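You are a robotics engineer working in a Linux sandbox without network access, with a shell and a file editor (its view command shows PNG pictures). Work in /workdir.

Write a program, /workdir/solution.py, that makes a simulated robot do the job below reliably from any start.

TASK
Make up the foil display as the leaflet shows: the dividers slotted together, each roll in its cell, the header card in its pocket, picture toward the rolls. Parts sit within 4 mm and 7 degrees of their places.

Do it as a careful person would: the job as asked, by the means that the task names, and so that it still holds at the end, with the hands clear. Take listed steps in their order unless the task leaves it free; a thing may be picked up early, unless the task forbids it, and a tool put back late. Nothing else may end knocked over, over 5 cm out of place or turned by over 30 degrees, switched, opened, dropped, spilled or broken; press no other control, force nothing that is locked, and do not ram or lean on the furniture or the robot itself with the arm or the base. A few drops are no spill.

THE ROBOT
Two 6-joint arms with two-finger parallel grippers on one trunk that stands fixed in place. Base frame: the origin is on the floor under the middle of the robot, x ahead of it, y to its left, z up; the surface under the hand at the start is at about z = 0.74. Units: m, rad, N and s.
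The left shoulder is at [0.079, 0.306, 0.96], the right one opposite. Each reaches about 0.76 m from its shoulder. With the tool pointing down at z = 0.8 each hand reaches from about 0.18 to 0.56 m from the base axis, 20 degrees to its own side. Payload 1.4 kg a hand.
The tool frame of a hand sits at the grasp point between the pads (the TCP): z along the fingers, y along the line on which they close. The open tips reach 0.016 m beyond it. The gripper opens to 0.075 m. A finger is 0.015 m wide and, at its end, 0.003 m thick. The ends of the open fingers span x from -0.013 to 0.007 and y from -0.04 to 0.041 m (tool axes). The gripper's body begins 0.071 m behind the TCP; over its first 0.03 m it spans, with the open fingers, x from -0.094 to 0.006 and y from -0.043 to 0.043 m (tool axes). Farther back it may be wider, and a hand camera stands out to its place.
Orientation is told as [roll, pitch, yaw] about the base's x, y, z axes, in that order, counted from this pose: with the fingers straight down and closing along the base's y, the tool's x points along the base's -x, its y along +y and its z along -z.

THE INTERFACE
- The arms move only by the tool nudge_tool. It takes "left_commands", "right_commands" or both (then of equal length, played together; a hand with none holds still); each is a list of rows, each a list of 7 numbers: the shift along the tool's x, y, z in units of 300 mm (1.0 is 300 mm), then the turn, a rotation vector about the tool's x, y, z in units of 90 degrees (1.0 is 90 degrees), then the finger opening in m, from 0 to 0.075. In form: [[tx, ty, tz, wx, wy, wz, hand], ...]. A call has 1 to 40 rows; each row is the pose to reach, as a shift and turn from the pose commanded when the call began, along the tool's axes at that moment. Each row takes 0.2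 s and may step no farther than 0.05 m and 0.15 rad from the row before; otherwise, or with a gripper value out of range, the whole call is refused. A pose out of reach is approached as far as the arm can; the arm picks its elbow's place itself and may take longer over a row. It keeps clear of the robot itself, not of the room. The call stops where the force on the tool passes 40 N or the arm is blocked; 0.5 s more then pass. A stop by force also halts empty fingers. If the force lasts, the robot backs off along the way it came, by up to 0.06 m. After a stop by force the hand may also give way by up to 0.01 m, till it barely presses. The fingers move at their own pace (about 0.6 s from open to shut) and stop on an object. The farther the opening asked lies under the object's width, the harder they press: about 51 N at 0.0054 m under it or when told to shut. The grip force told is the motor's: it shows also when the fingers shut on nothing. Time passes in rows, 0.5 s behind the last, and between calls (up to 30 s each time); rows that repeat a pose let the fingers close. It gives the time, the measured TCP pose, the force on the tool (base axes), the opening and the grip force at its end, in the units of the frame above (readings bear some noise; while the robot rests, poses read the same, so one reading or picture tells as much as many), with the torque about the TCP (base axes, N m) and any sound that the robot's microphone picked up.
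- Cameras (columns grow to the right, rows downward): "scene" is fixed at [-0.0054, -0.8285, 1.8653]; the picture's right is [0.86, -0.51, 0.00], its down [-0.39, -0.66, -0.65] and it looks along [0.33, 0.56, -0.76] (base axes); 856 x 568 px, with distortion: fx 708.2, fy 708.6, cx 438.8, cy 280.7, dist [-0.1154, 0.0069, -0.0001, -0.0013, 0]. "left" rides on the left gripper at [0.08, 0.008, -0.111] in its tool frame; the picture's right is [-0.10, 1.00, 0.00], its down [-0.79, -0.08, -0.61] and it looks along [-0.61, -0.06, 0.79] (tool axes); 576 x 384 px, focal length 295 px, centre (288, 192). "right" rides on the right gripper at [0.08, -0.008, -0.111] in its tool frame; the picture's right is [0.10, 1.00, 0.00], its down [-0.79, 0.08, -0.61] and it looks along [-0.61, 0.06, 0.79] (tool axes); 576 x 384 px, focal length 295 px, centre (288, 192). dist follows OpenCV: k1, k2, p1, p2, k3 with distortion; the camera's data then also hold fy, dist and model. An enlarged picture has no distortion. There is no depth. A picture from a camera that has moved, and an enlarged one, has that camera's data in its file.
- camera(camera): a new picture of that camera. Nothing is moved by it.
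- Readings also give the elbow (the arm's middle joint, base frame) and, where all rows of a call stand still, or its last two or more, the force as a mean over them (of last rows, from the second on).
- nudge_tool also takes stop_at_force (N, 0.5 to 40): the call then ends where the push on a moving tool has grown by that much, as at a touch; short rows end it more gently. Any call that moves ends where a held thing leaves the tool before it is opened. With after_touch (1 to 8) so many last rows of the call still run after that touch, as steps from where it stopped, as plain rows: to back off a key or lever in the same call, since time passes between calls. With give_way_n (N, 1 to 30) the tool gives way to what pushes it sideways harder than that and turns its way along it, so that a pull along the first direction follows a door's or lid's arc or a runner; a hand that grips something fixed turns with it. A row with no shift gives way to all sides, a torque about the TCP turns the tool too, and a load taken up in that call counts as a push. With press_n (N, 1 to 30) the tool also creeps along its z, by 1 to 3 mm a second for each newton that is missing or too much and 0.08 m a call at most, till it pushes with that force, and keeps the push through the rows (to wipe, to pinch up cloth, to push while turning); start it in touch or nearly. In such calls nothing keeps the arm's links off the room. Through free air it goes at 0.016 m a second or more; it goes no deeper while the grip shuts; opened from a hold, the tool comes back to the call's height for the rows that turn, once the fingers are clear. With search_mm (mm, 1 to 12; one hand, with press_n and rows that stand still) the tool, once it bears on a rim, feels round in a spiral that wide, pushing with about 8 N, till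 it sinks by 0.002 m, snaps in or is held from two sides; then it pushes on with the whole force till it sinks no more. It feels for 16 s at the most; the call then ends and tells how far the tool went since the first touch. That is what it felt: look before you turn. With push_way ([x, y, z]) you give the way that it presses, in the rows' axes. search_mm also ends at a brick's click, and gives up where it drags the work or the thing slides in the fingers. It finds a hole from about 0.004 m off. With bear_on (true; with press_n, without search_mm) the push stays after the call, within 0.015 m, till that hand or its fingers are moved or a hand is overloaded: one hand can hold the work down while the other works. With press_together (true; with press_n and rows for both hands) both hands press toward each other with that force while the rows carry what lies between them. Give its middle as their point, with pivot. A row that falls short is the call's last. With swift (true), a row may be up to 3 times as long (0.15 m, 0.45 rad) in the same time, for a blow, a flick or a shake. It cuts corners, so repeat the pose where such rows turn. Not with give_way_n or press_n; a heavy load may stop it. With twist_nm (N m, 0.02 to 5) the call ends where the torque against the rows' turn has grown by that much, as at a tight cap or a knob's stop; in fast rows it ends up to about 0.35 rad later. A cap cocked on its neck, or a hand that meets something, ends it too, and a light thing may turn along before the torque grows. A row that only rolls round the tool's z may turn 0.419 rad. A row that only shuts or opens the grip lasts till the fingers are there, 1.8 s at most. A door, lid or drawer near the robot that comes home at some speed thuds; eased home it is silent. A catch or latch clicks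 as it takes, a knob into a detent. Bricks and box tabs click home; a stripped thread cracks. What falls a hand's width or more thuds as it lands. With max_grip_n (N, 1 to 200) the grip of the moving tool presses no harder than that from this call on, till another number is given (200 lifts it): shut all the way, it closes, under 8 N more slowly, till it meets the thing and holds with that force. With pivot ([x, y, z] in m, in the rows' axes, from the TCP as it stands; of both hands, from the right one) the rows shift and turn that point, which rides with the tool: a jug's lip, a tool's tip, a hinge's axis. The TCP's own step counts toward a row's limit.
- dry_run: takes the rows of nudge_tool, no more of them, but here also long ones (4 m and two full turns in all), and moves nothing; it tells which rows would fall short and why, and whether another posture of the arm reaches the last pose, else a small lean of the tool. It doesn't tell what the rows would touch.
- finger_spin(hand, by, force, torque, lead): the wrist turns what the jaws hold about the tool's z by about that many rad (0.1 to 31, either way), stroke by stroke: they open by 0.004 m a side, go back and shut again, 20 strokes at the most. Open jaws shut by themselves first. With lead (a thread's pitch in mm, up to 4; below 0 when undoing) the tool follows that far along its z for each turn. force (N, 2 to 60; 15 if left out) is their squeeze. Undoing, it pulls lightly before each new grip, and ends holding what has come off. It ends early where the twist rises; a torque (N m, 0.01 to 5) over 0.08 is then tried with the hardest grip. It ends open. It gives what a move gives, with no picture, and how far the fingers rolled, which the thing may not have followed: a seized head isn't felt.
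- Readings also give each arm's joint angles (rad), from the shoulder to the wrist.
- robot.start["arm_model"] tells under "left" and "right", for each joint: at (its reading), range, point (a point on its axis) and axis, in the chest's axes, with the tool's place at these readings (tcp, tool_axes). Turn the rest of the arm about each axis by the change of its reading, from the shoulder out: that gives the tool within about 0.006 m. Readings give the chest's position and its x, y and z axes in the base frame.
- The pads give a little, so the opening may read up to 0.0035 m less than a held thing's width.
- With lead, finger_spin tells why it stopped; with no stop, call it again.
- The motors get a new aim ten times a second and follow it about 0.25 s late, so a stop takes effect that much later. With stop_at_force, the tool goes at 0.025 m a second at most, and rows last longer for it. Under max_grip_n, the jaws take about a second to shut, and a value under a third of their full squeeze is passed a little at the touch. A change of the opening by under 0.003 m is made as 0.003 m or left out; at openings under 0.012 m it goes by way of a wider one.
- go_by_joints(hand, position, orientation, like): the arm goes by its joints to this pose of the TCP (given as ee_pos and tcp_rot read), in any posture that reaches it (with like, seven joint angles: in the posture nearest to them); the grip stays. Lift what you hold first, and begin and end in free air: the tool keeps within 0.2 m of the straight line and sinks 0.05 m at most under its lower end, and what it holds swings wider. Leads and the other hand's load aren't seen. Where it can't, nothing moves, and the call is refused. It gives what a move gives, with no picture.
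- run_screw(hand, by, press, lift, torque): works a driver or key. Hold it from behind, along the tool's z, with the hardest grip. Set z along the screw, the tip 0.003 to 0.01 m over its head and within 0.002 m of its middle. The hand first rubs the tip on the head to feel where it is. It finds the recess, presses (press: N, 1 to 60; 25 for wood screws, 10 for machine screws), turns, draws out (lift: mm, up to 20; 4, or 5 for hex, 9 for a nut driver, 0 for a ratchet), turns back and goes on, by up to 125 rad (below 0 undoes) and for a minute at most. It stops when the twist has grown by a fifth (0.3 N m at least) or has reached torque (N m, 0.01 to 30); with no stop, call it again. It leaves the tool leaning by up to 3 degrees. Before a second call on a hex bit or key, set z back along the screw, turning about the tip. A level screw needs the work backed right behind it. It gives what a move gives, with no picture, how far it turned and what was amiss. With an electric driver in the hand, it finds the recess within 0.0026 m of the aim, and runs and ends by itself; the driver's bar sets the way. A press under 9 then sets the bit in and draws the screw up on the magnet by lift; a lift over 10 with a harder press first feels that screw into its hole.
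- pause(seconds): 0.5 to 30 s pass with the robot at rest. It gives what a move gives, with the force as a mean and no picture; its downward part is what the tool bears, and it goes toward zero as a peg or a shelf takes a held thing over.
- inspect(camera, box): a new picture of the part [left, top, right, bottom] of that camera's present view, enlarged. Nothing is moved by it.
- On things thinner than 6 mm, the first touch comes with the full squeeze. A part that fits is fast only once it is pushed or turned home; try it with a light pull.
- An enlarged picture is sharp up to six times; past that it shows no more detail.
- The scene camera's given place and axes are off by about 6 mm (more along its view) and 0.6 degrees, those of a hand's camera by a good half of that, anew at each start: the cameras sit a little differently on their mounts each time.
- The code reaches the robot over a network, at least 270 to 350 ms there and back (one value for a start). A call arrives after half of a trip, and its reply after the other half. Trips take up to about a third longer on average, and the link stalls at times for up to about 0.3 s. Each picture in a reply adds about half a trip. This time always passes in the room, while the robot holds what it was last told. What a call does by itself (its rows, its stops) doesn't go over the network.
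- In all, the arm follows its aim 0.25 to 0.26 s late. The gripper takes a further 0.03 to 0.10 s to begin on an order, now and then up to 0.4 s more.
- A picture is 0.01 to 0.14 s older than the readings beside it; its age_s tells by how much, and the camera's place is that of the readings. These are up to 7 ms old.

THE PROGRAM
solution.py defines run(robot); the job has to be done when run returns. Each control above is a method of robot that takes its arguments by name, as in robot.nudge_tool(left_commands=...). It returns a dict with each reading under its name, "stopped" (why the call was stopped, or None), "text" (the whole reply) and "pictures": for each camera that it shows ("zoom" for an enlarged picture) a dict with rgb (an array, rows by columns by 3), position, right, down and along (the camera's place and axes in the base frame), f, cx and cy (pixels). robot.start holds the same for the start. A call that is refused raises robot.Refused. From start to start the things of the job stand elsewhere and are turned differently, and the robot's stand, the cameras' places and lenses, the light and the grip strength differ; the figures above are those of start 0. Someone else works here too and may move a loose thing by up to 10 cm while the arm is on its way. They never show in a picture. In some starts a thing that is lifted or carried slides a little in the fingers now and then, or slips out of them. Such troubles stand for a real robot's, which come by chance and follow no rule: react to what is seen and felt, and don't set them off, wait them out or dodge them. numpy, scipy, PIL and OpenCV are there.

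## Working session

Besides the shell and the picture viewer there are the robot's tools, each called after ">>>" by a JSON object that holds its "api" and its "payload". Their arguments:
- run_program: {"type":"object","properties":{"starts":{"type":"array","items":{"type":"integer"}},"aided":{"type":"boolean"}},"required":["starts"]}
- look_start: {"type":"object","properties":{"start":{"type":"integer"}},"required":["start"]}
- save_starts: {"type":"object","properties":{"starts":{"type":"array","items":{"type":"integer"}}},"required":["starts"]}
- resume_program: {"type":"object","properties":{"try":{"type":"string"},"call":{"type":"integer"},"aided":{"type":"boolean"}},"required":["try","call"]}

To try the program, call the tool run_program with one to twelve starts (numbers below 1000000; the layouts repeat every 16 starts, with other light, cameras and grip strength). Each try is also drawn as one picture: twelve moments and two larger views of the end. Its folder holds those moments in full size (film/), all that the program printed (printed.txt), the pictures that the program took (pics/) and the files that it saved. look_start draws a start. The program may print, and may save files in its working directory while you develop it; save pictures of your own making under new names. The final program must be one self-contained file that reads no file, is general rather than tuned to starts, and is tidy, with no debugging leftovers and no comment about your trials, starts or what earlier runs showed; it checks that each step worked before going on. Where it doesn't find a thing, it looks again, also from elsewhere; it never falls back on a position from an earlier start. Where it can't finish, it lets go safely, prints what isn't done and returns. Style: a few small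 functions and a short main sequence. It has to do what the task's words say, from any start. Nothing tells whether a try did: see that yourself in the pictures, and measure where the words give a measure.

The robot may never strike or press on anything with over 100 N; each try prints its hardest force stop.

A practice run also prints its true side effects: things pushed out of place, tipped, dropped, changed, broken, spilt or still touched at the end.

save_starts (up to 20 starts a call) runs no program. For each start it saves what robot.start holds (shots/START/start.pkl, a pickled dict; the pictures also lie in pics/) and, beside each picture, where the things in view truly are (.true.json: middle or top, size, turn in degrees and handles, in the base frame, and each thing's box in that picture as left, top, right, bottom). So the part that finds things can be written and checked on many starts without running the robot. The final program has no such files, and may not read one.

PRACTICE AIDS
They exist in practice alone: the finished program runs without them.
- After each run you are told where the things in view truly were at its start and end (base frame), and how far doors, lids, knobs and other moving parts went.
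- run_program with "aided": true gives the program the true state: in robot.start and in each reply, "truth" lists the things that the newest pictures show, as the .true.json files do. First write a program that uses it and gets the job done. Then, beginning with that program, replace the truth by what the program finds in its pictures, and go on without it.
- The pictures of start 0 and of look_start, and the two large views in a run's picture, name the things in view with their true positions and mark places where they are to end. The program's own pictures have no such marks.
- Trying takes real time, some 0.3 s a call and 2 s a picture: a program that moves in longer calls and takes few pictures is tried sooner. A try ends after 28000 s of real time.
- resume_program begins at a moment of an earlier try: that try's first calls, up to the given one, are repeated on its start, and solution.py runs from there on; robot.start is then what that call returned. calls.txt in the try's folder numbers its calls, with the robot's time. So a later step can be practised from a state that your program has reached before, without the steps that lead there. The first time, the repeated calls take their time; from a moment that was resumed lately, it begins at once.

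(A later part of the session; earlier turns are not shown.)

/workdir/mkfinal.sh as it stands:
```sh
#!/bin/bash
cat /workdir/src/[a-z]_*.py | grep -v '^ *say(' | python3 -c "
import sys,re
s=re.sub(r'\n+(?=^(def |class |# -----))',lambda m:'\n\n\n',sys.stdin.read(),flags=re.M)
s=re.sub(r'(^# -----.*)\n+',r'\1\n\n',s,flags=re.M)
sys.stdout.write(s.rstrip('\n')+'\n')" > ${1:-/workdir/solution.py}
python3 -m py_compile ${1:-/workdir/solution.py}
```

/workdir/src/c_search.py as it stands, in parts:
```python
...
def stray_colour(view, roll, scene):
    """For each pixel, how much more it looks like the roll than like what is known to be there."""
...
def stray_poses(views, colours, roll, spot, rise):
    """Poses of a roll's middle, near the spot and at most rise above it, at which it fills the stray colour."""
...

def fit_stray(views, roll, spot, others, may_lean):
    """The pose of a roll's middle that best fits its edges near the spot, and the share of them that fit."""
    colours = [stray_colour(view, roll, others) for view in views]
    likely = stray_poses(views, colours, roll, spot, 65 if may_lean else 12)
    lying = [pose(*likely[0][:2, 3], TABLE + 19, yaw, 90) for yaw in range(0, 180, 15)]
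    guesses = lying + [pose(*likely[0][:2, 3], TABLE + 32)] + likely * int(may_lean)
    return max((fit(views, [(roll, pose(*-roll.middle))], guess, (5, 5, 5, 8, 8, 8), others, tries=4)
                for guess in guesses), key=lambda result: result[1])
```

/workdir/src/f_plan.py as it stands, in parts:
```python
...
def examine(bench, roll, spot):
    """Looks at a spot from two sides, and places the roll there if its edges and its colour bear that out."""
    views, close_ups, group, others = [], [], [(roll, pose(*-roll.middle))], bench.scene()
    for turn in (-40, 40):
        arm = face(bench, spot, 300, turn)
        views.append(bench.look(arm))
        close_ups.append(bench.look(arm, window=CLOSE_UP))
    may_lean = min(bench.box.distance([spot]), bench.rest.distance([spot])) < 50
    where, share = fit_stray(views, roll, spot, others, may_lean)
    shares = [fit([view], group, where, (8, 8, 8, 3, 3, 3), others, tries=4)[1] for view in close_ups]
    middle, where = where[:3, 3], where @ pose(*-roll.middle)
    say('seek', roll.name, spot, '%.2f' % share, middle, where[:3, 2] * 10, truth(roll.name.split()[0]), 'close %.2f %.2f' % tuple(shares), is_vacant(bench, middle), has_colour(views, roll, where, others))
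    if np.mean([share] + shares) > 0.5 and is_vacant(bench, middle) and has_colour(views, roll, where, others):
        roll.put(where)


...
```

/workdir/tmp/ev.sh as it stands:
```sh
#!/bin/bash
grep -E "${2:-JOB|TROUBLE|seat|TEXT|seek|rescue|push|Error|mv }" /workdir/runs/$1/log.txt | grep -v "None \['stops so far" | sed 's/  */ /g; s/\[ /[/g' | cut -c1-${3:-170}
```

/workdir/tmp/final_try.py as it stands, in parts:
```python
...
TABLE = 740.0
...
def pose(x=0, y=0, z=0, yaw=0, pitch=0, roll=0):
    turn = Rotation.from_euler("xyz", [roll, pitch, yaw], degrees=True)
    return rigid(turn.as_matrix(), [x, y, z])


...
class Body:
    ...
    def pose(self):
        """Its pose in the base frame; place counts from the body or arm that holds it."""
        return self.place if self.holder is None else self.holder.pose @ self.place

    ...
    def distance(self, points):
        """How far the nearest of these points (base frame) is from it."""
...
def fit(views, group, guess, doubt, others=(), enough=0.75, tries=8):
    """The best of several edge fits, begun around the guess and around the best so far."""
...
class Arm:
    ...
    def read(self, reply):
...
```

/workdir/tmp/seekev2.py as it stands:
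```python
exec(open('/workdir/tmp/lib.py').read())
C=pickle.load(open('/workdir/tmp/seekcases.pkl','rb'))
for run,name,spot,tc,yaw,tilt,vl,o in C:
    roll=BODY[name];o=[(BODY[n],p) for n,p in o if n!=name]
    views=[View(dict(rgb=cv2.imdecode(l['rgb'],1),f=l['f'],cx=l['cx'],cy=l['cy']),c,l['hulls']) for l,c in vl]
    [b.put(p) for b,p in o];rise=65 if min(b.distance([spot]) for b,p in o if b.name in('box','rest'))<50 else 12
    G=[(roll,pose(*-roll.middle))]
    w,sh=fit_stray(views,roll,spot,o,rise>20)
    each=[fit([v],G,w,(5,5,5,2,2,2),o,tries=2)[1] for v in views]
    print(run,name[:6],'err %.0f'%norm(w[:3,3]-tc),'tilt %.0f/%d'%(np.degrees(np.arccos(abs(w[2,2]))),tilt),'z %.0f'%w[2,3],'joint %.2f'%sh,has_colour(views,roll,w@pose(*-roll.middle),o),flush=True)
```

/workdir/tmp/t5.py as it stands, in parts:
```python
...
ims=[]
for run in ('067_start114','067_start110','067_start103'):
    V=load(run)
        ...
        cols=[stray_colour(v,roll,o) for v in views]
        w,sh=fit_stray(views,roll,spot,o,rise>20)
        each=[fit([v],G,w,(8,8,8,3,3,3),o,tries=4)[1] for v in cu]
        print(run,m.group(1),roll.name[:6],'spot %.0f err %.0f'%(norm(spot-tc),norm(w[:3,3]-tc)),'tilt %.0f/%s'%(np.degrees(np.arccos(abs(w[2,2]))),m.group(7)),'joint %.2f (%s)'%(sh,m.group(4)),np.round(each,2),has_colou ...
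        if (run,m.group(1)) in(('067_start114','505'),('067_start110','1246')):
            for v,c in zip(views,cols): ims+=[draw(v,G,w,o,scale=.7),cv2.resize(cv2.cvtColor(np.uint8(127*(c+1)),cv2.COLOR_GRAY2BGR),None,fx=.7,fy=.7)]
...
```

```bash
cd /workdir; tmp/ev.sh 068_start110 "JOB|TROUBLE|seek|survey|rescue|DROP|MOVED|STUCK|GAVE|TEXT" 220 | sed -n '/JOB purple/,$p' | grep -v "seek blue" | head -70
```

```text
[917] JOB purple roll
[927] TEXT stopped in row 5 (right hand): the held thing left the tool; the commanded pose is now the measured one ['stopped in row 5 (right hand): the held thing left the tool; the commanded pose is now the measured one
[928] TROUBLE something slipped from the right hand
[983] survey 18 pur:- blu:9 gre:7 bla:5
[994] seek purple roll [580.3 -207.9 765. ] 0.79 [572.4 -195.8 760.4] [-4.6 8.9 0.1] [('purple fo', array([579., -189., 758.]), -152.0, 90)] close 0.93 0.93 True True
[994] rescue right 75 None [567.3 -198. 770. ] to [370. -130. 772.5]
[1010] rescue left 54 -37.84989320696013 [365.6 -122.8 768.6] to [340. -130. 782.7]
[1064] JOB blue roll
[1079] TEXT None ['heard: thud']
[1080] TEXT None ['heard: thud, thud']
[1080] DROP blue roll 16 19 [317.4 150.4 887.9]
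[1080] TROUBLE let go on purpose
[1135] survey 18 blu:- gre:7 bla:11
[1172] TROUBLE the blue roll is not to be seen
[1174] TEXT None ['right hand out of reach, approached as far as the arm can: row 5 (row 5: joint 4 at its end (1 is at the shoulder); short by 0.006 m and 0.0 rad)']
[1228] survey 18 blu:- gre:7 bla:4
[1263] TROUBLE the blue roll is not to be seen
[1318] survey 18 blu:- gre:7 bla:4
[1353] TROUBLE the blue roll is not to be seen
[1408] survey 18 blu:- gre:7 bla:4
[1443] TROUBLE the blue roll is not to be seen
[1498] survey 18 blu:- gre:7 bla:11
[1533] TROUBLE the blue roll is not to be seen
[1588] survey 18 blu:- gre:7 bla:11
[1623] TROUBLE the blue roll is not to be seen
[1678] survey 18 blu:- gre:7 bla:11
[1713] TROUBLE the blue roll is not to be seen
[1713] GAVE UP the blue roll could not be put in
[1713] JOB green roll
[1728] MOVED green roll [668. -292.] [606. -259.6]
[1765] JOB black roll
[1781] DROP black roll 13 15 [314.8 62.4 890.7]
[1781] TROUBLE let go on purpose
[1836] survey 18 blu:- bla:420
[1836] rescue right 54 -35.0 [252.2 -343.4 781. ] to [310. -340. 783.]
[1840] TROUBLE the black roll is not where it was
[1895] survey 18 blu:- bla:420
[1906] seek black roll [263.1 -273.5 765. ] 0.30 [253.8 -319. 761. ] [-0. 10. 0.1] [('black foi', array([337., 68., 799.]), -74.0, 25)] close 0.28 0.50 True True
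[1914] seek black roll [261.9 -353.7 765. ] 0.30 [241.7 -308.1 757. ] [9.9 0.4 1. ] [('black foi', array([337., 68., 799.]), -74.0, 25)] close 0.34 0.25 True True
[1927] seek black roll [368.6 75.1 765. ] 0.64 [330. 73.6 758.3] [0.9 9.9 -0.7] [('black foi', array([337., 68., 799.]), -74.0, 25)] close 0.36 0.73 True True
[1927] rescue left 54 50.923951927912555 [327.8 49.4 768.6] to [340. -40. 799.2]
[1931] TROUBLE the black roll is not where it was
[1986] survey 18 blu:- bla:422
[1986] rescue right 54 -35.0 [252.1 -345.5 781. ] to [310. -340. 783.]
[1990] TROUBLE the black roll is not where it was
[2045] survey 18 blu:- bla:418
[2056] seek black roll [263.8 -272.8 765. ] 0.31 [254.2 -314.1 759. ] [-0. 10. 0.2] [('black foi', array([337., 68., 800.]), -74.0, 24)] close 0.27 0.49 True True
[2064] seek black roll [260.3 -407.3 765. ] 0.32 [254.9 -364.2 760.5] [0.1 10. 0. ] [('black foi', array([337., 68., 800.]), -74.0, 24)] close 0.33 0.39 True True
[2077] seek black roll [369.1 77.7 765. ] 0.75 [330.9 73.7 759.3] [0.4 10. -0.6] [('black foi', array([337., 68., 800.]), -74.0, 24)] close 0.29 0.89 True True
[2077] rescue left 54 51.4899299972536 [329.9 49.5 769.4] to [340. -40. 799.]
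[2083] TEXT stopped in row 9 (left hand): the force on the tool passed its limit at 49 N (the readings are from after the stop); the commanded pose is now the measured one ['stopped in row 9 (left hand): the force on the
[2084] TROUBLE the fingers do not get round the black roll
[2090] TEXT None ['left hand out of reach, approached as far as the arm can: row 5 (row 5: joint 4 at its end (1 is at the shoulder); short by 0.008 m and 0.0 rad)']
[2140] survey 18 blu:- bla:421
[2140] rescue right 54 -35.0 [252.2 -341.3 781. ] to [310. -340. 783.]
[2144] TROUBLE the black roll is not where it was
[2199] survey 18 blu:- bla:423
[2210] seek black roll [262.7 -268.2 765. ] 0.32 [254.2 -313.9 758.7] [-0.1 10. 0.3] [('black foi', array([339., 71., 800.]), -74.0, 21)] close 0.29 0.48 True True
[2218] seek black roll [261.1 -366.5 765. ] 0.33 [241.3 -321.1 756. ] [9.9 0.1 1.1] [('black foi', array([339., 71., 800.]), -74.0, 21)] close 0.34 0.31 True True
[2231] seek black roll [367.7 76.4 765. ] 0.79 [332.4 76.1 758. ] [0.3 10. -0.5] [('black foi', array([339., 71., 800.]), -74.0, 21)] close 0.27 0.83 True True
[2231] rescue left 54 51.997837048715155 [331.6 51.8 768. ] to [340. -40. 798.9]
[2237] TEXT stopped in row 5 (left hand): the force on the tool passed its limit at 48 N (the readings are from after the stop); the commanded pose is now the measured one ['stopped in row 5 (left hand): the force on the
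[2238] TROUBLE the fingers do not get round the black roll
[2244] TEXT None ['left hand out of reach, approached as far as the arm can: row 5 (row 5: joint 4 at its end (1 is at the shoulder); short by 0.008 m and 0.0 rad)']
[2294] survey 18 blu:- bla:422
[2294] rescue right 54 -35.0 [254.2 -341.3 781. ] to [310. -340. 783.]
[2298] TROUBLE the black roll is not where it was
[2298] GAVE UP the black roll could not be put in
```

View /workdir/runs/068_start110/film.png

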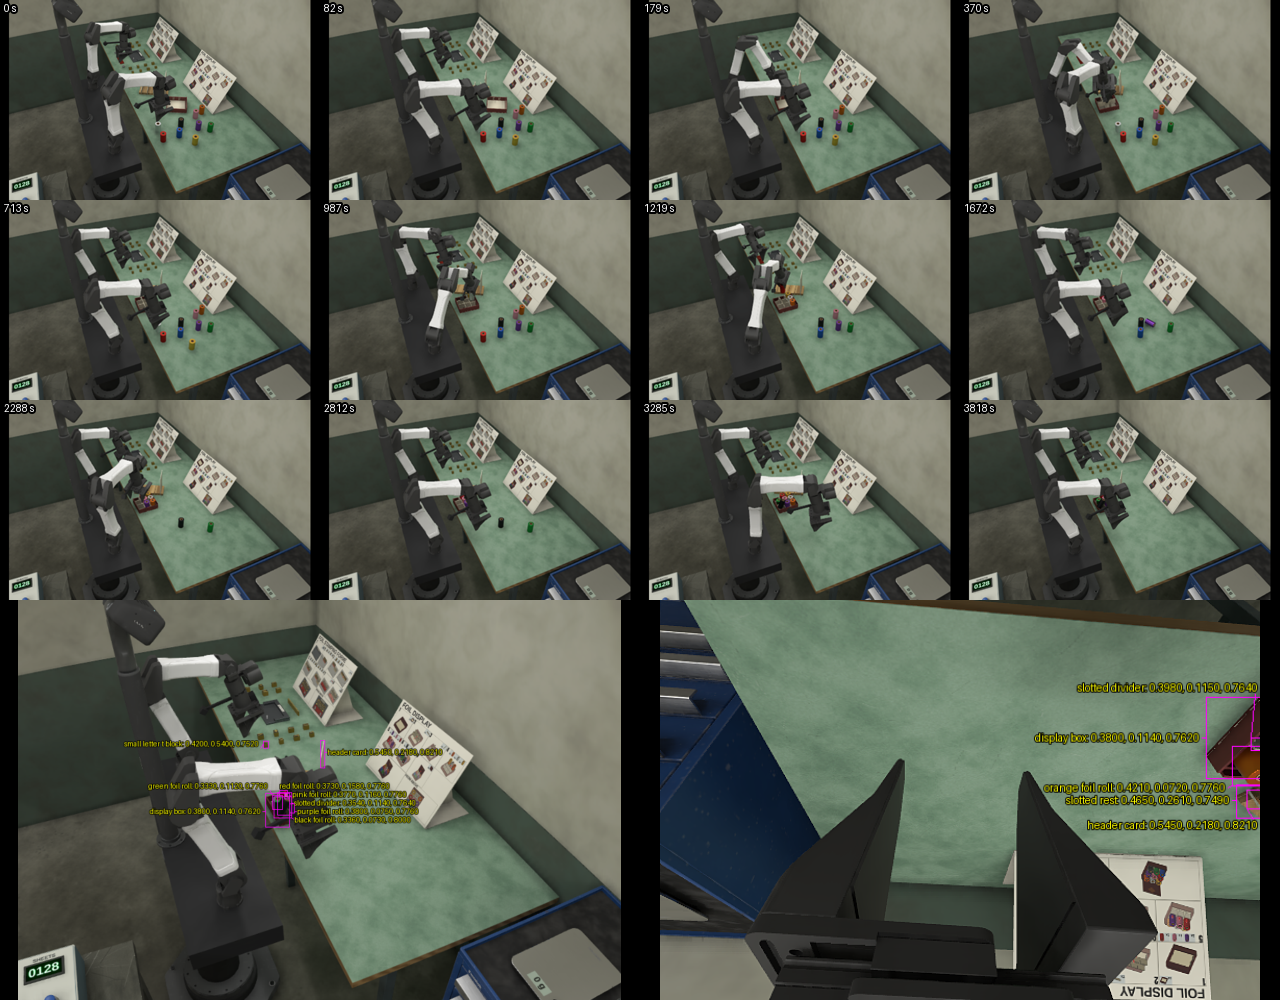

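```bash
cd /workdir
python3 - <<'E'
p='src/c_search.py';s=open(p).read()
old=s[s.index('def fit_stray'):]
new='''def fit_stray(views, roll, spot, others):
    """The pose of a roll's middle that best fits its edges near the spot, and the share of them that fit.

    On the open table it either lies or stands; near the box or the rest it may also lean.
    """
    def gap(point):
        return min(body.distance([[*point[:2], TABLE + 2]]) for body, _ in others if not body.is_round)

    colours, may_lean = [stray_colour(view, roll, others) for view in views], bool(gap(spot) < 50)
    guesses = stray_poses(views, colours, roll, spot, 65 if may_lean else 12)
    place = guesses[0][:2, 3]
    if gap(place) > 15:
        lying = [pose(*place, TABLE + 19, yaw, 90) for yaw in range(0, 180, 15)]
        guesses = lying + [pose(*place, TABLE + 32)] + guesses * may_lean
    return max((fit(views, [(roll, pose(*-roll.middle))], guess, (5, 5, 5, 8, 8, 8), others, tries=4)
                for guess in guesses), key=lambda result: result[1])
'''
s=s.replace(old,new);open(p,'w').write(s)
p='src/f_plan.py';s=open(p).read()
s=s.replace("""    may_lean = min(bench.box.distance([spot]), bench.rest.distance([spot])) < 50
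    where, share = fit_stray(views, roll, spot, others, may_lean)
""","""    where, share = fit_stray(views, roll, spot, others)
""");open(p,'w').write(s)
for p in('tmp/t5.py','tmp/seekev2.py'):
    s=open(p).read().replace('fit_stray(views,roll,spot,o,rise>20)','fit_stray(views,roll,spot,o)');open(p,'w').write(s)
s=open('tmp/t5.py').read().replace("('067_start114','067_start110','067_start103')","('068_start110','068_start114')").replace("(('067_start114','505'),('067_start110','1246'))","(('068_start110','1927'),('068_start110','2077'))")
open('tmp/t5b.py','w').write(s)
E
export OMP_NUM_THREADS=1 OPENBLAS_NUM_THREADS=1
python3 tmp/t5.py > tmp/o1c.txt 2>&1 & python3 tmp/t5b.py > tmp/o1d.txt 2>&1; wait; cat tmp/o1d.txt; diff tmp/o1b.txt tmp/o1c.txt;  tmp/ev.sh 068_start114 "TROUBLE|seek|survey|rescue|DROP|MOVED|STUCK|GAVE" 170
```

```text
068_start110 392 gold r spot 20 err 12 tilt 90/90 joint 0.80 (0.80) [0.95 0.75] True 12 95
068_start110 859 pink r spot 20 err 12 tilt 89/90 joint 0.86 (0.86) [0.94 0.95] True 12 135
068_start110 994 purple spot 20 err 10 tilt 89/90 joint 0.79 (0.79) [0.94 0.92] True 12 60
068_start110 1906 black  spot 351 err 396 tilt 89/25 joint 0.30 (0.30) [0.29 0.49] True 12 402
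068_start110 1914 black  spot 430 err 390 tilt 85/25 joint 0.33 (0.30) [0.33 0.25] True 12 397
068_start110 1927 black  spot 47 err 6 tilt 27/25 joint 0.54 (0.64) [0.87 0.68] True 65 47
068_start110 2056 black  spot 350 err 392 tilt 90/24 joint 0.31 (0.31) [0.25 0.47] True 12 400
068_start110 2064 black  spot 483 err 437 tilt 90/24 joint 0.34 (0.32) [0.43 0.34] True 12 443
068_start110 2077 black  spot 48 err 6 tilt 26/24 joint 0.52 (0.75) [0.88 0.67] True 65 48
068_start110 2210 black  spot 349 err 396 tilt 88/21 joint 0.33 (0.32) [0.3  0.56] True 12 403
068_start110 2218 black  spot 446 err 400 tilt 90/21 joint 0.33 (0.33) [0.4  0.39] True 12 406
068_start110 2231 black  spot 46 err 7 tilt 23/21 joint 0.61 (0.79) [0.86 0.68] True 65 47
068_start114 347 gold r spot 455 err 462 tilt 90/90 joint 0.18 (0.18) [0.07 0.4 ] False 12 280
068_start114 363 gold r spot 11 err 7 tilt 89/90 joint 0.69 (0.69) [0.82 0.98] True 12 83
068_start114 511 silver spot 321 err 316 tilt 89/90 joint 0.26 (0.28) [0.26 0.19] True 12 117
068_start114 519 silver spot 299 err 303 tilt 89/90 joint 0.24 (0.24) [0.1  0.11] True 12 108
068_start114 530 silver spot 303 err 295 tilt 89/90 joint 0.20 (0.18) [0.08 0.14] True 12 94
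068_start114 541 silver spot 11 err 8 tilt 89/90 joint 0.58 (0.60) [0.51 0.39] True 12 68
068_start114 613 silver spot 13 err 5 tilt 88/90 joint 0.62 (0.63) [0.7  0.62] True 12 70
068_start114 1093 purple spot 10 err 5 tilt 90/90 joint 0.68 (0.67) [0.91 0.95] True 12 128
7,9c7,9
< 067_start114 1079 red ro spot 12 err 5 tilt 5/0 joint 0.45 (0.35) [0.47 0.62] True 65 5
< 067_start114 1111 red ro spot 55 err 9 tilt 4/0 joint 0.46 (0.31) [0.88 0.84] True 65 7
< 067_start114 1228 red ro spot 17 err 2 tilt 3/0 joint 0.71 (0.86) [0.7  0.76] True 65 7
---
> 067_start114 1079 red ro spot 12 err 20 tilt 58/0 joint 0.26 (0.35) [0.25 0.27] True 65 20
> 067_start114 1111 red ro spot 55 err 29 tilt 63/0 joint 0.21 (0.31) [0.21 0.16] True 65 28
> 067_start114 1228 red ro spot 17 err 7 tilt 56/0 joint 0.45 (0.86) [0.55 0.42] True 65 7
[69] survey 6 gol:6 sil:6 ora:5 red:5 pin:6 pur:7 blu:7 gre:4 bla:5
[279] DROP gold roll 13 18 [450.3 39.9 892.4]
[279] TROUBLE let go on purpose
[334] survey 18 gol:- sil:6 ora:4 red:4 pin:5 pur:9 blu:3 gre:4 bla:7
[347] seek gold roll [613.3 204.2 765. ] 0.18 [568.1 219.6 759.1] [10. -0.1 0.2] [('gold foil', array([537., -244., 758.]), -59.0, 90)] close 0.05 0.47 True False
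[363] seek gold roll [529.5 -246.7 765. ] 0.69 [532.3 -248.9 760. ] [8.5 5.3 0.3] [('gold foil', array([537., -244., 758.]), -59.0, 90)] close 0.78 0.97 True True
[363] rescue right 54 -41.46038761569009 [525. -253.1 767.1] to [490. -280. 782.8]
[441] DROP silver roll 10 14 [449.3 28.7 893.4]
[441] TROUBLE let go on purpose
[496] survey 18 sil:- ora:4 red:4 pin:6 pur:9 blu:5 gre:4 bla:7
[511] seek silver roll [749.5 -222.1 765. ] 0.28 [730.5 -251.5 756.5] [2.5 9.7 -0.5] [('silver fo', array([451., -103., 758.]), -177.0, 90)] close 0.23 0.23 True True
[519] seek silver roll [749.8 -118.2 765. ] 0.24 [753.9 -114.5 759.9] [5. 8.7 0.2] [('silver fo', array([451., -103., 758.]), -177.0, 90)] close 0.23 0.12 True True
[530] seek silver roll [749.7 -54.3 765. ] 0.18 [746.4 -99.3 758.4] [-7.1 7. 0.2] [('silver fo', array([451., -103., 758.]), -177.0, 90)] close 0.09 0.13 True True
[541] seek silver roll [455.2 -110.3 765. ] 0.60 [444.2 -106.4 759.6] [1.7 9.9 -0.1] [('silver fo', array([451., -103., 758.]), -177.0, 90)] close 0.53 0.44 True True
[541] rescue left 54 None [445. -101. 769.1] to [490. -100. 770.]
[547] TROUBLE the silver roll is not where it was
[602] survey 18 sil:- ora:4 red:4 pin:7 pur:9 blu:1 gre:4 bla:7
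[613] seek silver roll [448.6 -92.4 765. ] 0.63 [447.4 -106. 759.9] [-0.5 10. 0.1] [('silver fo', array([451., -103., 758.]), -177.0, 90)] close 0.69 0.66 True True
[613] rescue right 75 None [447.4 -106. 770.9] to [430. -400. 771.7]
[629] rescue right 54 54.40626922711891 [431.9 -394. 769.7] to [430. -400. 780.9]
[697] MOVED orange roll [614. -240.] [565.9 -219.3]
[701] TROUBLE the orange roll is not where it was
[732] survey 6 ora:4 red:4 pin:6 pur:6 blu:5 gre:5 bla:5
[775] MOVED red roll [326. -204.] [678.2 -272.7]
[779] TROUBLE the red roll is not where it was
[818] survey 10 red:11 pin:6 pur:9 blu:8 gre:8 bla:5
[870] MOVED pink roll [662. -46.] [681.3 -213.4]
[874] TROUBLE the pink roll is not where it was
[921] survey 14 pin:6 pur:7 blu:5 gre:4 bla:7
[968] DROP purple roll 4 11 [424.1 -91. 892. ]
[968] TROUBLE let go on purpose
[1023] survey 18 pur:78 blu:4 gre:4 bla:7
[1027] TROUBLE the purple roll is not where it was
[1082] survey 18 pur:- blu:1 gre:4 bla:7
[1093] seek purple roll [516.6 -160. 765. ] 0.67 [520.3 -161.1 759.3] [10. 0.4 -0. ] [('purple fo', array([522., -156., 758.]), -88.0, 90)] close 0.92 0.94 True True
[1093] rescue right 54 -39.98149660405112 [511.8 -161.2 766.3] to [490. -160. 782.9]
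[1155] MOVED blue roll [384. -244.] [443.5 -184.1]
[1159] TROUBLE the blue roll is not where it was
[1206] survey 14 blu:2 gre:4 bla:5
[1256] MOVED green roll [592. -334.] [685.1 -393.2]
[1260] TROUBLE the green roll is not where it was
[1315] survey 18 gre:8 bla:7
[1365] DROP black roll 3 15 [556.5 -112.7 887.1]
[1365] TROUBLE let go on purpose
[1396] survey 6 bla:5
```

```bash
cd /workdir; ./mkfinal.sh; cp solution.py tmp/final_v3.py; rm -rf tmp/src_v11; cp -r src tmp/src_v11; cd tmp; python3 -c "exec(open('../solution.py').read());print('ok')"; grep -n "say(\|truth\|_STATE\|pickle\|open(" ../solution.py; awk 'length>120' ../solution.py; wc -l ../solution.py
python3 - <<'E'
import ast,builtins
t=ast.parse(open('/workdir/solution.py').read())
defs={n.name for n in ast.walk(t) if isinstance(n,(ast.FunctionDef,ast.ClassDef))}
stores={n.id for n in ast.walk(t) if isinstance(n,ast.Name) and isinstance(n.ctx,ast.Store)}|{a.arg for n in ast.walk(t) if isinstance(n,ast.arguments) for a in n.args+[x for x in (n.vararg,n.kwarg) if x]}|{(a.asname or a.name) for n in ast.walk(t) if isinstance(n,(ast.Import,ast.ImportFrom)) for a in n.names}|{n.name for n in ast.walk(t) if isinstance(n,ast.ExceptHandler)}
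loads={n.id for n in ast.walk(t) if isinstance(n,ast.Name) and isinstance(n.ctx,ast.Load)}
attrs={n.attr for n in ast.walk(t) if isinstance(n,ast.Attribute)}
print('undefined',loads-defs-stores-set(dir(builtins)));print('unused defs',defs-loads-attrs);print('unused names',stores-loads)
E
```

```text
ok
1703 ../solution.py
undefined set()
unused defs {'run', '__init__'}
unused names {'_'}
```

>>> {"api": "run_program", "payload": {"starts": [119,120,121,122,123,124]}}

```text
start 119: the program ran to its end; ended at 1649 s after 841 calls; force stops 0; side effects: none; picture: runs/069_start119/film.png
truly, at the start (base frame, m): display box middle [0.469, 0.037, 0.762], turned -106.0 degrees; slotted divider middle [0.434, 0.282, 0.766], turned -64.0 degrees; slotted divider middle [0.475, 0.301, 0.766], turned -64.0 degrees; slotted divider middle [0.515, 0.321, 0.766], turned -64.0 degrees; slotted divider middle [0.556, 0.341, 0.766], turned -64.0 degrees; header card middle [0.594, 0.36, 0.821], turned -64.0 degrees; gold foil roll middle [0.508, -0.239, 0.772], turned -90.0 degrees; silver foil roll middle [0.33, -0.119, 0.772], turned -98.0 degrees; orange foil roll middle [0.594, -0.192, 0.772], turned -63.0 degrees; red foil roll middle [0.32, -0.196, 0.772], turned -71.0 degrees; pink foil roll middle [0.604, -0.124, 0.772], turned -79.0 degrees; purple foil roll middle [0.486, -0.166, 0.772], turned -93.0 degrees; blue foil roll middle [0.391, -0.126, 0.772], turned -90.0 degrees; green foil roll middle [0.45, -0.271, 0.772], turned -96.0 degrees; black foil roll middle [0.485, -0.102, 0.772], turned -109.0 degrees; small letter t block middle [0.37, 0.59, 0.752], turned -98.0 degrees
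truly, at the end (base frame, m): display box middle [0.441, 0.042, 0.762], turned -94.0 degrees; slotted divider middle [0.457, 0.04, 0.764], turned -94.0 degrees; slotted divider middle [0.415, 0.043, 0.764], turned -94.0 degrees; slotted divider middle [0.435, 0.021, 0.764], turned -4.0 degrees; slotted divider middle [0.438, 0.063, 0.764], turned -4.0 degrees; header card middle [0.505, 0.037, 0.819], turned -94.0 degrees; gold foil roll middle [0.481, 0.083, 0.776], turned -58.0 degrees; silver foil roll middle [0.479, 0.039, 0.776], turned -90.0 degrees; orange foil roll middle [0.474, -0.003, 0.776], turned 8.0 degrees; red foil roll middle [0.439, 0.084, 0.776], turned -71.0 degrees; pink foil roll middle [0.437, 0.041, 0.776], turned -57.0 degrees; purple foil roll middle [0.434, -0.002, 0.776], turned -110.0 degrees; blue foil roll middle [0.397, 0.088, 0.776], turned -72.0 degrees; green foil roll middle [0.394, 0.044, 0.776], turned -62.0 degrees; black foil roll middle [0.393, 0.004, 0.776], turned 169.0 degrees; slotted rest middle [0.512, 0.316, 0.749], turned -65.0 degrees
Trying again: the fingers missed the orange roll.
Trying again: something slipped from the right hand.
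The display is made up.

start 120: the program ran to its end; ended at 1374 s after 687 calls; force stops 0; side effects: none; picture: runs/069_start120/film.png
truly, at the start (base frame, m): display box middle [0.451, -0.009, 0.762], turned -104.0 degrees; slotted divider middle [0.281, 0.243, 0.766], turned -93.0 degrees; slotted divider middle [0.326, 0.24, 0.766], turned -93.0 degrees; slotted divider middle [0.371, 0.238, 0.766], turned -93.0 degrees; slotted divider middle [0.416, 0.235, 0.766], turned -93.0 degrees; header card middle [0.458, 0.232, 0.821], turned -93.0 degrees; gold foil roll middle [0.461, -0.341, 0.772], turned -80.0 degrees; silver foil roll middle [0.371, -0.135, 0.772], turned -93.0 degrees; orange foil roll middle [0.541, -0.222, 0.772], turned -111.0 degrees; red foil roll middle [0.34, -0.306, 0.772], turned -107.0 degrees; pink foil roll middle [0.548, -0.145, 0.772], turned -95.0 degrees; purple foil roll middle [0.473, -0.278, 0.772], turned -90.0 degrees; blue foil roll middle [0.296, -0.196, 0.772], turned -102.0 degrees; green foil roll middle [0.539, -0.323, 0.772], turned -118.0 degrees; black foil roll middle [0.426, -0.164, 0.772], turned -85.0 degrees; slotted rest middle [0.371, 0.238, 0.749], turned -93.0 degrees
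truly, at the end (base frame, m): display box middle [0.427, -0.007, 0.762], turned -91.0 degrees; slotted divider middle [0.444, -0.008, 0.764], turned -92.0 degrees; slotted divider middle [0.401, -0.006, 0.764], turned -91.0 degrees; slotted divider middle [0.422, -0.028, 0.764], turned -4.0 degrees; slotted divider middle [0.423, 0.015, 0.764], turned -1.0 degrees; header card middle [0.489, -0.009, 0.819], turned -91.0 degrees; gold foil roll middle [0.467, 0.034, 0.776], turned -72.0 degrees; silver foil roll middle [0.466, -0.006, 0.776], turned -61.0 degrees; orange foil roll middle [0.463, -0.051, 0.776], turned -77.0 degrees; red foil roll middle [0.426, 0.037, 0.776], turned -60.0 degrees; pink foil roll middle [0.424, -0.005, 0.776], turned -71.0 degrees; purple foil roll middle [0.423, -0.05, 0.776], turned -49.0 degrees; blue foil roll middle [0.383, 0.038, 0.776], turned -101.0 degrees; green foil roll middle [0.381, -0.004, 0.776], turned -72.0 degrees; black foil roll middle [0.377, -0.045, 0.776], turned -47.0 degrees; slotted rest middle [0.373, 0.237, 0.749], turned -93.0 degrees
The display is made up.

start 121: the program ran to its end; ended at 1536 s after 729 calls; force stops 0; side effects: none; picture: runs/069_start121/film.png
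truly, at the start (base frame, m): display box middle [0.447, -0.025, 0.762], turned -125.0 degrees; slotted divider middle [0.313, 0.302, 0.766], turned -116.0 degrees; slotted divider middle [0.353, 0.282, 0.766], turned -116.0 degrees; slotted divider middle [0.394, 0.263, 0.766], turned -116.0 degrees; slotted divider middle [0.434, 0.243, 0.766], turned -116.0 degrees; header card middle [0.473, 0.225, 0.821], turned -116.0 degrees; gold foil roll middle [0.488, -0.353, 0.772], turned -76.0 degrees; silver foil roll middle [0.391, -0.158, 0.772], turned -93.0 degrees; orange foil roll middle [0.566, -0.25, 0.772], turned -76.0 degrees; red foil roll middle [0.285, -0.312, 0.772], turned -67.0 degrees; pink foil roll middle [0.583, -0.05, 0.772], turned -118.0 degrees; purple foil roll middle [0.578, -0.163, 0.772], turned -68.0 degrees; blue foil roll middle [0.299, -0.222, 0.772], turned -98.0 degrees; green foil roll middle [0.662, -0.225, 0.772], turned -64.0 degrees; black foil roll middle [0.461, -0.181, 0.772], turned -118.0 degrees; slotted rest middle [0.394, 0.263, 0.749], turned -116.0 degrees
truly, at the end (base frame, m): display box middle [0.439, -0.02, 0.762], turned -120.0 degrees; slotted divider middle [0.454, -0.028, 0.764], turned 60.0 degrees; slotted divider middle [0.416, -0.008, 0.764], turned 60.0 degrees; slotted divider middle [0.424, -0.036, 0.764], turned -28.0 degrees; slotted divider middle [0.446, 0.0, 0.764], turned -28.0 degrees; header card middle [0.494, -0.052, 0.819], turned -120.0 degrees; gold foil roll middle [0.495, -0.002, 0.776], turned -53.0 degrees; silver foil roll middle [0.474, -0.036, 0.776], turned -107.0 degrees; orange foil roll middle [0.448, -0.077, 0.776], turned -71.0 degrees; red foil roll middle [0.458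, 0.019, 0.776], turned 1.0 degrees; pink foil roll middle [0.436, -0.02, 0.776], turned -125.0 degrees; purple foil roll middle [0.416, -0.055, 0.776], turned -67.0 degrees; blue foil roll middle [0.42, 0.041, 0.776], turned -119.0 degrees; green foil roll middle [0.398, 0.003, 0.776], turned -63.0 degrees; black foil roll middle [0.377, -0.035, 0.776], turned -120.0 degrees; slotted rest middle [0.395, 0.263, 0.749], turned -116.0 degrees
Trying again: the blue roll is not where it was.
The display is made up.

start 122: the program ran to its end; ended at 1461 s after 723 calls; force stops 0; side effects: none; picture: runs/069_start122/film.png
truly, at the start (base frame, m): display box middle [0.528, -0.066, 0.762], turned -111.0 degrees; slotted divider middle [0.44, 0.171, 0.766], turned -68.0 degrees; slotted divider middle [0.482, 0.188, 0.766], turned -68.0 degrees; slotted divider middle [0.523, 0.205, 0.766], turned -68.0 degrees; slotted divider middle [0.565, 0.222, 0.766], turned -68.0 degrees; header card middle [0.604, 0.238, 0.821], turned -68.0 degrees; gold foil roll middle [0.471, -0.374, 0.772], turned -63.0 degrees; silver foil roll middle [0.296, -0.11, 0.772], turned -81.0 degrees; orange foil roll middle [0.59, -0.272, 0.772], turned -84.0 degrees; red foil roll middle [0.351, -0.363, 0.772], turned -92.0 degrees; pink foil roll middle [0.54, -0.196, 0.772], turned -93.0 degrees; purple foil roll middle [0.534, -0.265, 0.772], turned -97.0 degrees; blue foil roll middle [0.357, -0.199, 0.772], turned -98.0 degrees; green foil roll middle [0.435, -0.287, 0.772], turned -74.0 degrees; black foil roll middle [0.461, -0.195, 0.772], turned -98.0 degrees; slotted rest middle [0.523, 0.205, 0.749], turned -68.0 degrees
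truly, at the end (base frame, m): display box middle [0.521, -0.09, 0.762], turned -106.0 degrees; slotted divider middle [0.537, -0.094, 0.764], turned -106.0 degrees; slotted divider middle [0.496, -0.083, 0.764], turned -107.0 degrees; slotted divider middle [0.51, -0.109, 0.764], turned -16.0 degrees; slotted divider middle [0.523, -0.068, 0.764], turned -16.0 degrees; header card middle [0.583, -0.108, 0.819], turned -106.0 degrees; gold foil roll middle [0.569, -0.059, 0.776], turned -22.0 degrees; silver foil roll middle [0.559, -0.099, 0.776], turned -100.0 degrees; orange foil roll middle [0.544, -0.143, 0.776], turned -57.0 degrees; red foil roll middle [0.53, -0.046, 0.776], turned -2.0 degrees; pink foil roll middle [0.517, -0.088, 0.776], turned -68.0 degrees; purple foil roll middle [0.503, -0.131, 0.776], turned -71.0 degrees; blue foil roll middle [0.49, -0.035, 0.776], turned -95.0 degrees; green foil roll middle [0.475, -0.076, 0.776], turned -48.0 degrees; black foil roll middle [0.462, -0.118, 0.776], turned -87.0 degrees; slotted rest middle [0.516, 0.199, 0.749], turned -68.0 degrees
Trying again: the red roll is not where it was.
The display is made up.

start 123: the program ran to its end; ended at 1976 s after 983 calls; force stops 0; side effects: none; picture: runs/069_start123/film.png
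truly, at the start (base frame, m): display box middle [0.51, 0.069, 0.762], turned -102.0 degrees; slotted divider middle [0.412, 0.279, 0.766], turned -63.0 degrees; slotted divider middle [0.452, 0.299, 0.766], turned -63.0 degrees; slotted divider middle [0.492, 0.32, 0.766], turned -63.0 degrees; slotted divider middle [0.532, 0.34, 0.766], turned -63.0 degrees; header card middle [0.57, 0.36, 0.821], turned -63.0 degrees; gold foil roll middle [0.476, -0.269, 0.772], turned -88.0 degrees; silver foil roll middle [0.385, -0.12, 0.772], turned -70.0 degrees; orange foil roll middle [0.624, -0.081, 0.772], turned -70.0 degrees; red foil roll middle [0.373, -0.275, 0.772], turned -86.0 degrees; pink foil roll middle [0.636, 0.002, 0.772], turned -96.0 degrees; purple foil roll middle [0.532, -0.147, 0.772], turned -79.0 degrees; blue foil roll middle [0.29, -0.122, 0.772], turned -96.0 degrees; green foil roll middle [0.626, -0.21, 0.772], turned -55.0 degrees; black foil roll middle [0.472, -0.141, 0.772], turned -85.0 degrees; small letter t block middle [0.37, 0.59, 0.752], turned -98.0 degrees
truly, at the end (base frame, m): display box middle [0.504, 0.062, 0.762], turned -91.0 degrees; slotted divider middle [0.521, 0.061, 0.764], turned -92.0 degrees; slotted divider middle [0.478, 0.063, 0.764], turned -91.0 degrees; slotted divider middle [0.499, 0.041, 0.764], turned -3.0 degrees; slotted divider middle [0.5, 0.083, 0.764], turned -1.0 degrees; header card middle [0.568, 0.06, 0.819], turned -91.0 degrees; gold foil roll middle [0.542, 0.105, 0.776], turned -48.0 degrees; silver foil roll middle [0.541, 0.061, 0.776], turned -54.0 degrees; orange foil roll middle [0.539, 0.017, 0.776], turned 96.0 degrees; red foil roll middle [0.5, 0.103, 0.776], turned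 -45.0 degrees; pink foil roll middle [0.502, 0.063, 0.776], turned -118.0 degrees; purple foil roll middle [0.5, 0.02, 0.776], turned -47.0 degrees; blue foil roll middle [0.457, 0.107, 0.776], turned -117.0 degrees; green foil roll middle [0.456, 0.064, 0.776], turned -25.0 degrees; black foil roll middle [0.456, 0.022, 0.776], turned -65.0 degrees; slotted rest middle [0.489, 0.312, 0.749], turned -64.0 degrees
Trying again: something slipped from the right hand.
Trying again: something slipped from the left hand.
Trying again: the blue roll is not where it was.
The display is made up.

start 124: the program ran to its end; ended at 1565 s after 767 calls; force stops 0; side effects: none; picture: runs/069_start124/film.png
truly, at the start (base frame, m): display box middle [0.474, 0.005, 0.762], turned -90.0 degrees; slotted divider middle [0.438, 0.303, 0.766], turned -76.0 degrees; slotted divider middle [0.482, 0.314, 0.766], turned -76.0 degrees; slotted divider middle [0.526, 0.325, 0.766], turned -76.0 degrees; slotted divider middle [0.569, 0.336, 0.766], turned -76.0 degrees; header card middle [0.61, 0.347, 0.821], turned -76.0 degrees; gold foil roll middle [0.447, -0.254, 0.772], turned -103.0 degrees; silver foil roll middle [0.356, -0.113, 0.772], turned -78.0 degrees; orange foil roll middle [0.539, -0.198, 0.772], turned -80.0 degrees; red foil roll middle [0.32, -0.263, 0.772], turned -80.0 degrees; pink foil roll middle [0.628, 0.019, 0.772], turned -102.0 degrees; purple foil roll middle [0.458, -0.189, 0.772], turned -108.0 degrees; blue foil roll middle [0.369, -0.177, 0.772], turned -98.0 degrees; green foil roll middle [0.629, -0.219, 0.772], turned -126.0 degrees; black foil roll middle [0.504, -0.113, 0.772], turned -61.0 degrees; small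 letter t block middle [0.37, 0.59, 0.752], turned -98.0 degrees
truly, at the end (base frame, m): display box middle [0.462, 0.004, 0.762], turned -91.0 degrees; slotted divider middle [0.48, 0.002, 0.764], turned -92.0 degrees; slotted divider middle [0.437, 0.005, 0.764], turned -92.0 degrees; slotted divider middle [0.458, -0.017, 0.764], turned -5.0 degrees; slotted divider middle [0.459, 0.025, 0.764], turned -4.0 degrees; header card middle [0.526, 0.002, 0.819], turned -92.0 degrees; gold foil roll middle [0.501, 0.046, 0.776], turned -66.0 degrees; silver foil roll middle [0.501, 0.003, 0.776], turned -46.0 degrees; orange foil roll middle [0.501, -0.041, 0.776], turned -46.0 degrees; red foil roll middle [0.459, 0.045, 0.776], turned -56.0 degrees; pink foil roll middle [0.458, 0.004, 0.776], turned -88.0 degrees; purple foil roll middle [0.46, -0.041, 0.776], turned -76.0 degrees; blue foil roll middle [0.415, 0.048, 0.776], turned -76.0 degrees; green foil roll middle [0.414, 0.009, 0.776], turned -95.0 degrees; black foil roll middle [0.415, -0.034, 0.776], turned -33.0 degrees; slotted rest middle [0.52, 0.318, 0.749], turned -78.0 degrees
Trying again: the gold roll is not where it was.
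Trying again: the box is not where it was.
The display is made up.
```

```bash
cd /workdir; cmp solution.py tmp/final_v3.py && echo same; cat tmp/chk.py; ls runs/069_start119 runs/069_start119/film
```

```text
same
# rows: start | box0 x y yaw | box x y yaw | 4 dividers (x y z yaw) | card (x y z yaw) | 9 rolls (x y z)
import sys,numpy as np
M,P=-4.4,42.6
for line in sys.stdin:
    if not line.strip(): continue
    n,b0,b,d,c,r=[np.array(s.split(),float) for s in line.split('|')]
    flats=np.r_[d,c].reshape(5,4);r=r.reshape(9,3)
    want=np.array([(M+P/2,0,764),(M-P/2,0,764),(M,-P/2,764),(M,P/2,764),(64.8,0,819)]+[(M+P*(1-i//3),P*(1-i%3),776) for i in range(9)])
    got=np.vstack([flats[:,:3],r]);a=np.radians(b[2]+90);R=np.array([[np.cos(a),-np.sin(a)],[np.sin(a),np.cos(a)]])
    e=np.linalg.norm(np.c_[(got[:,:2]-b[:2])@R,got[:,2]]-want,axis=1)
    ang=np.abs((flats[:,3]-b[2]-[0,0,90,90,0]+90)%180-90);ang[4]=abs((flats[4,3]-b[2]+180)%360-180)
    print('%d flats %.1f rolls %.1f mm, yaw %.0f deg; box moved %.0f mm %.0f deg'%(n[0],e[:5].max(),e[5:].max(),ang.max(),np.linalg.norm(b[:2]-b0[:2]),abs(b[2]-b0[2])))
runs/069_start119:
calls.txt
film
film.png
pics
printed.txt
solution.py

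runs/069_start119/film:
00_0s.png
01_57s.png
02_96s.png
03_160s.png
04_257s.png
05_400s.png
06_555s.png
07_773s.png
08_952s.png
09_1175s.png
10_1377s.png
11_1649s.png
```

```bash
cd /workdir; cat > tmp/rows069.txt <<'E'
119|469 37 -106|441 42 -94|457 40 764 -94 415 43 764 -94 435 21 764 -4 438 63 764 -4|505 37 819 -94|481 83 776 479 39 776 474 -3 776 439 84 776 437 41 776 434 -2 776 397 88 776 394 44 776 393 4 776
120|451 -9 -104|427 -7 -91|444 -8 764 -92 401 -6 764 -91 422 -28 764 -4 423 15 764 -1|489 -9 819 -91|467 34 776 466 -6 776 463 -51 776 426 37 776 424 -5 776 423 -50 776 383 38 776 381 -4 776 377 -45 776
121|447 -25 -125|439 -20 -120|454 -28 764 60 416 -8 764 60 424 -36 764 -28 446 0 764 -28|494 -52 819 -120|495 -2 776 474 -36 776 448 -77 776 458 19 776 436 -20 776 416 -55 776 420 41 776 398 3 776 377 -35 776
122|528 -66 -111|521 -90 -106|537 -94 764 -106 496 -83 764 -107 510 -109 764 -16 523 -68 764 -16|583 -108 819 -106|569 -59 776 559 -99 776 544 -143 776 530 -46 776 517 -88 776 503 -131 776 490 -35 776 475 -76 776 462 -118 776
123|510 69 -102|504 62 -91|521 61 764 -92 478 63 764 -91 499 41 764 -3 500 83 764 -1|568 60 819 -91|542 105 776 541 61 776 539 17 776 500 103 776 502 63 776 500 20 776 457 107 776 456 64 776 456 22 776
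124|474 5 -90|462 4 -91|480 2 764 -92 437 5 764 -92 458 -17 764 -5 459 25 764 -4|526 2 819 -92|501 46 776 501 3 776 501 -41 776 459 45 776 458 4 776 460 -41 776 415 48 776 414 9 776 415 -34 776
E
python3 tmp/chk.py < tmp/rows069.txt
```

```text
119 flats 1.2 rolls 2.2 mm, yaw 0 deg; box moved 28 mm 12 deg
120 flats 2.9 rolls 4.4 mm, yaw 3 deg; box moved 24 mm 13 deg
121 flats 1.2 rolls 3.6 mm, yaw 2 deg; box moved 9 mm 5 deg
122 flats 0.9 rolls 2.7 mm, yaw 1 deg; box moved 25 mm 5 deg
123 flats 1.2 rolls 3.0 mm, yaw 2 deg; box moved 9 mm 11 deg
124 flats 2.0 rolls 4.3 mm, yaw 4 deg; box moved 12 mm 1 deg
```

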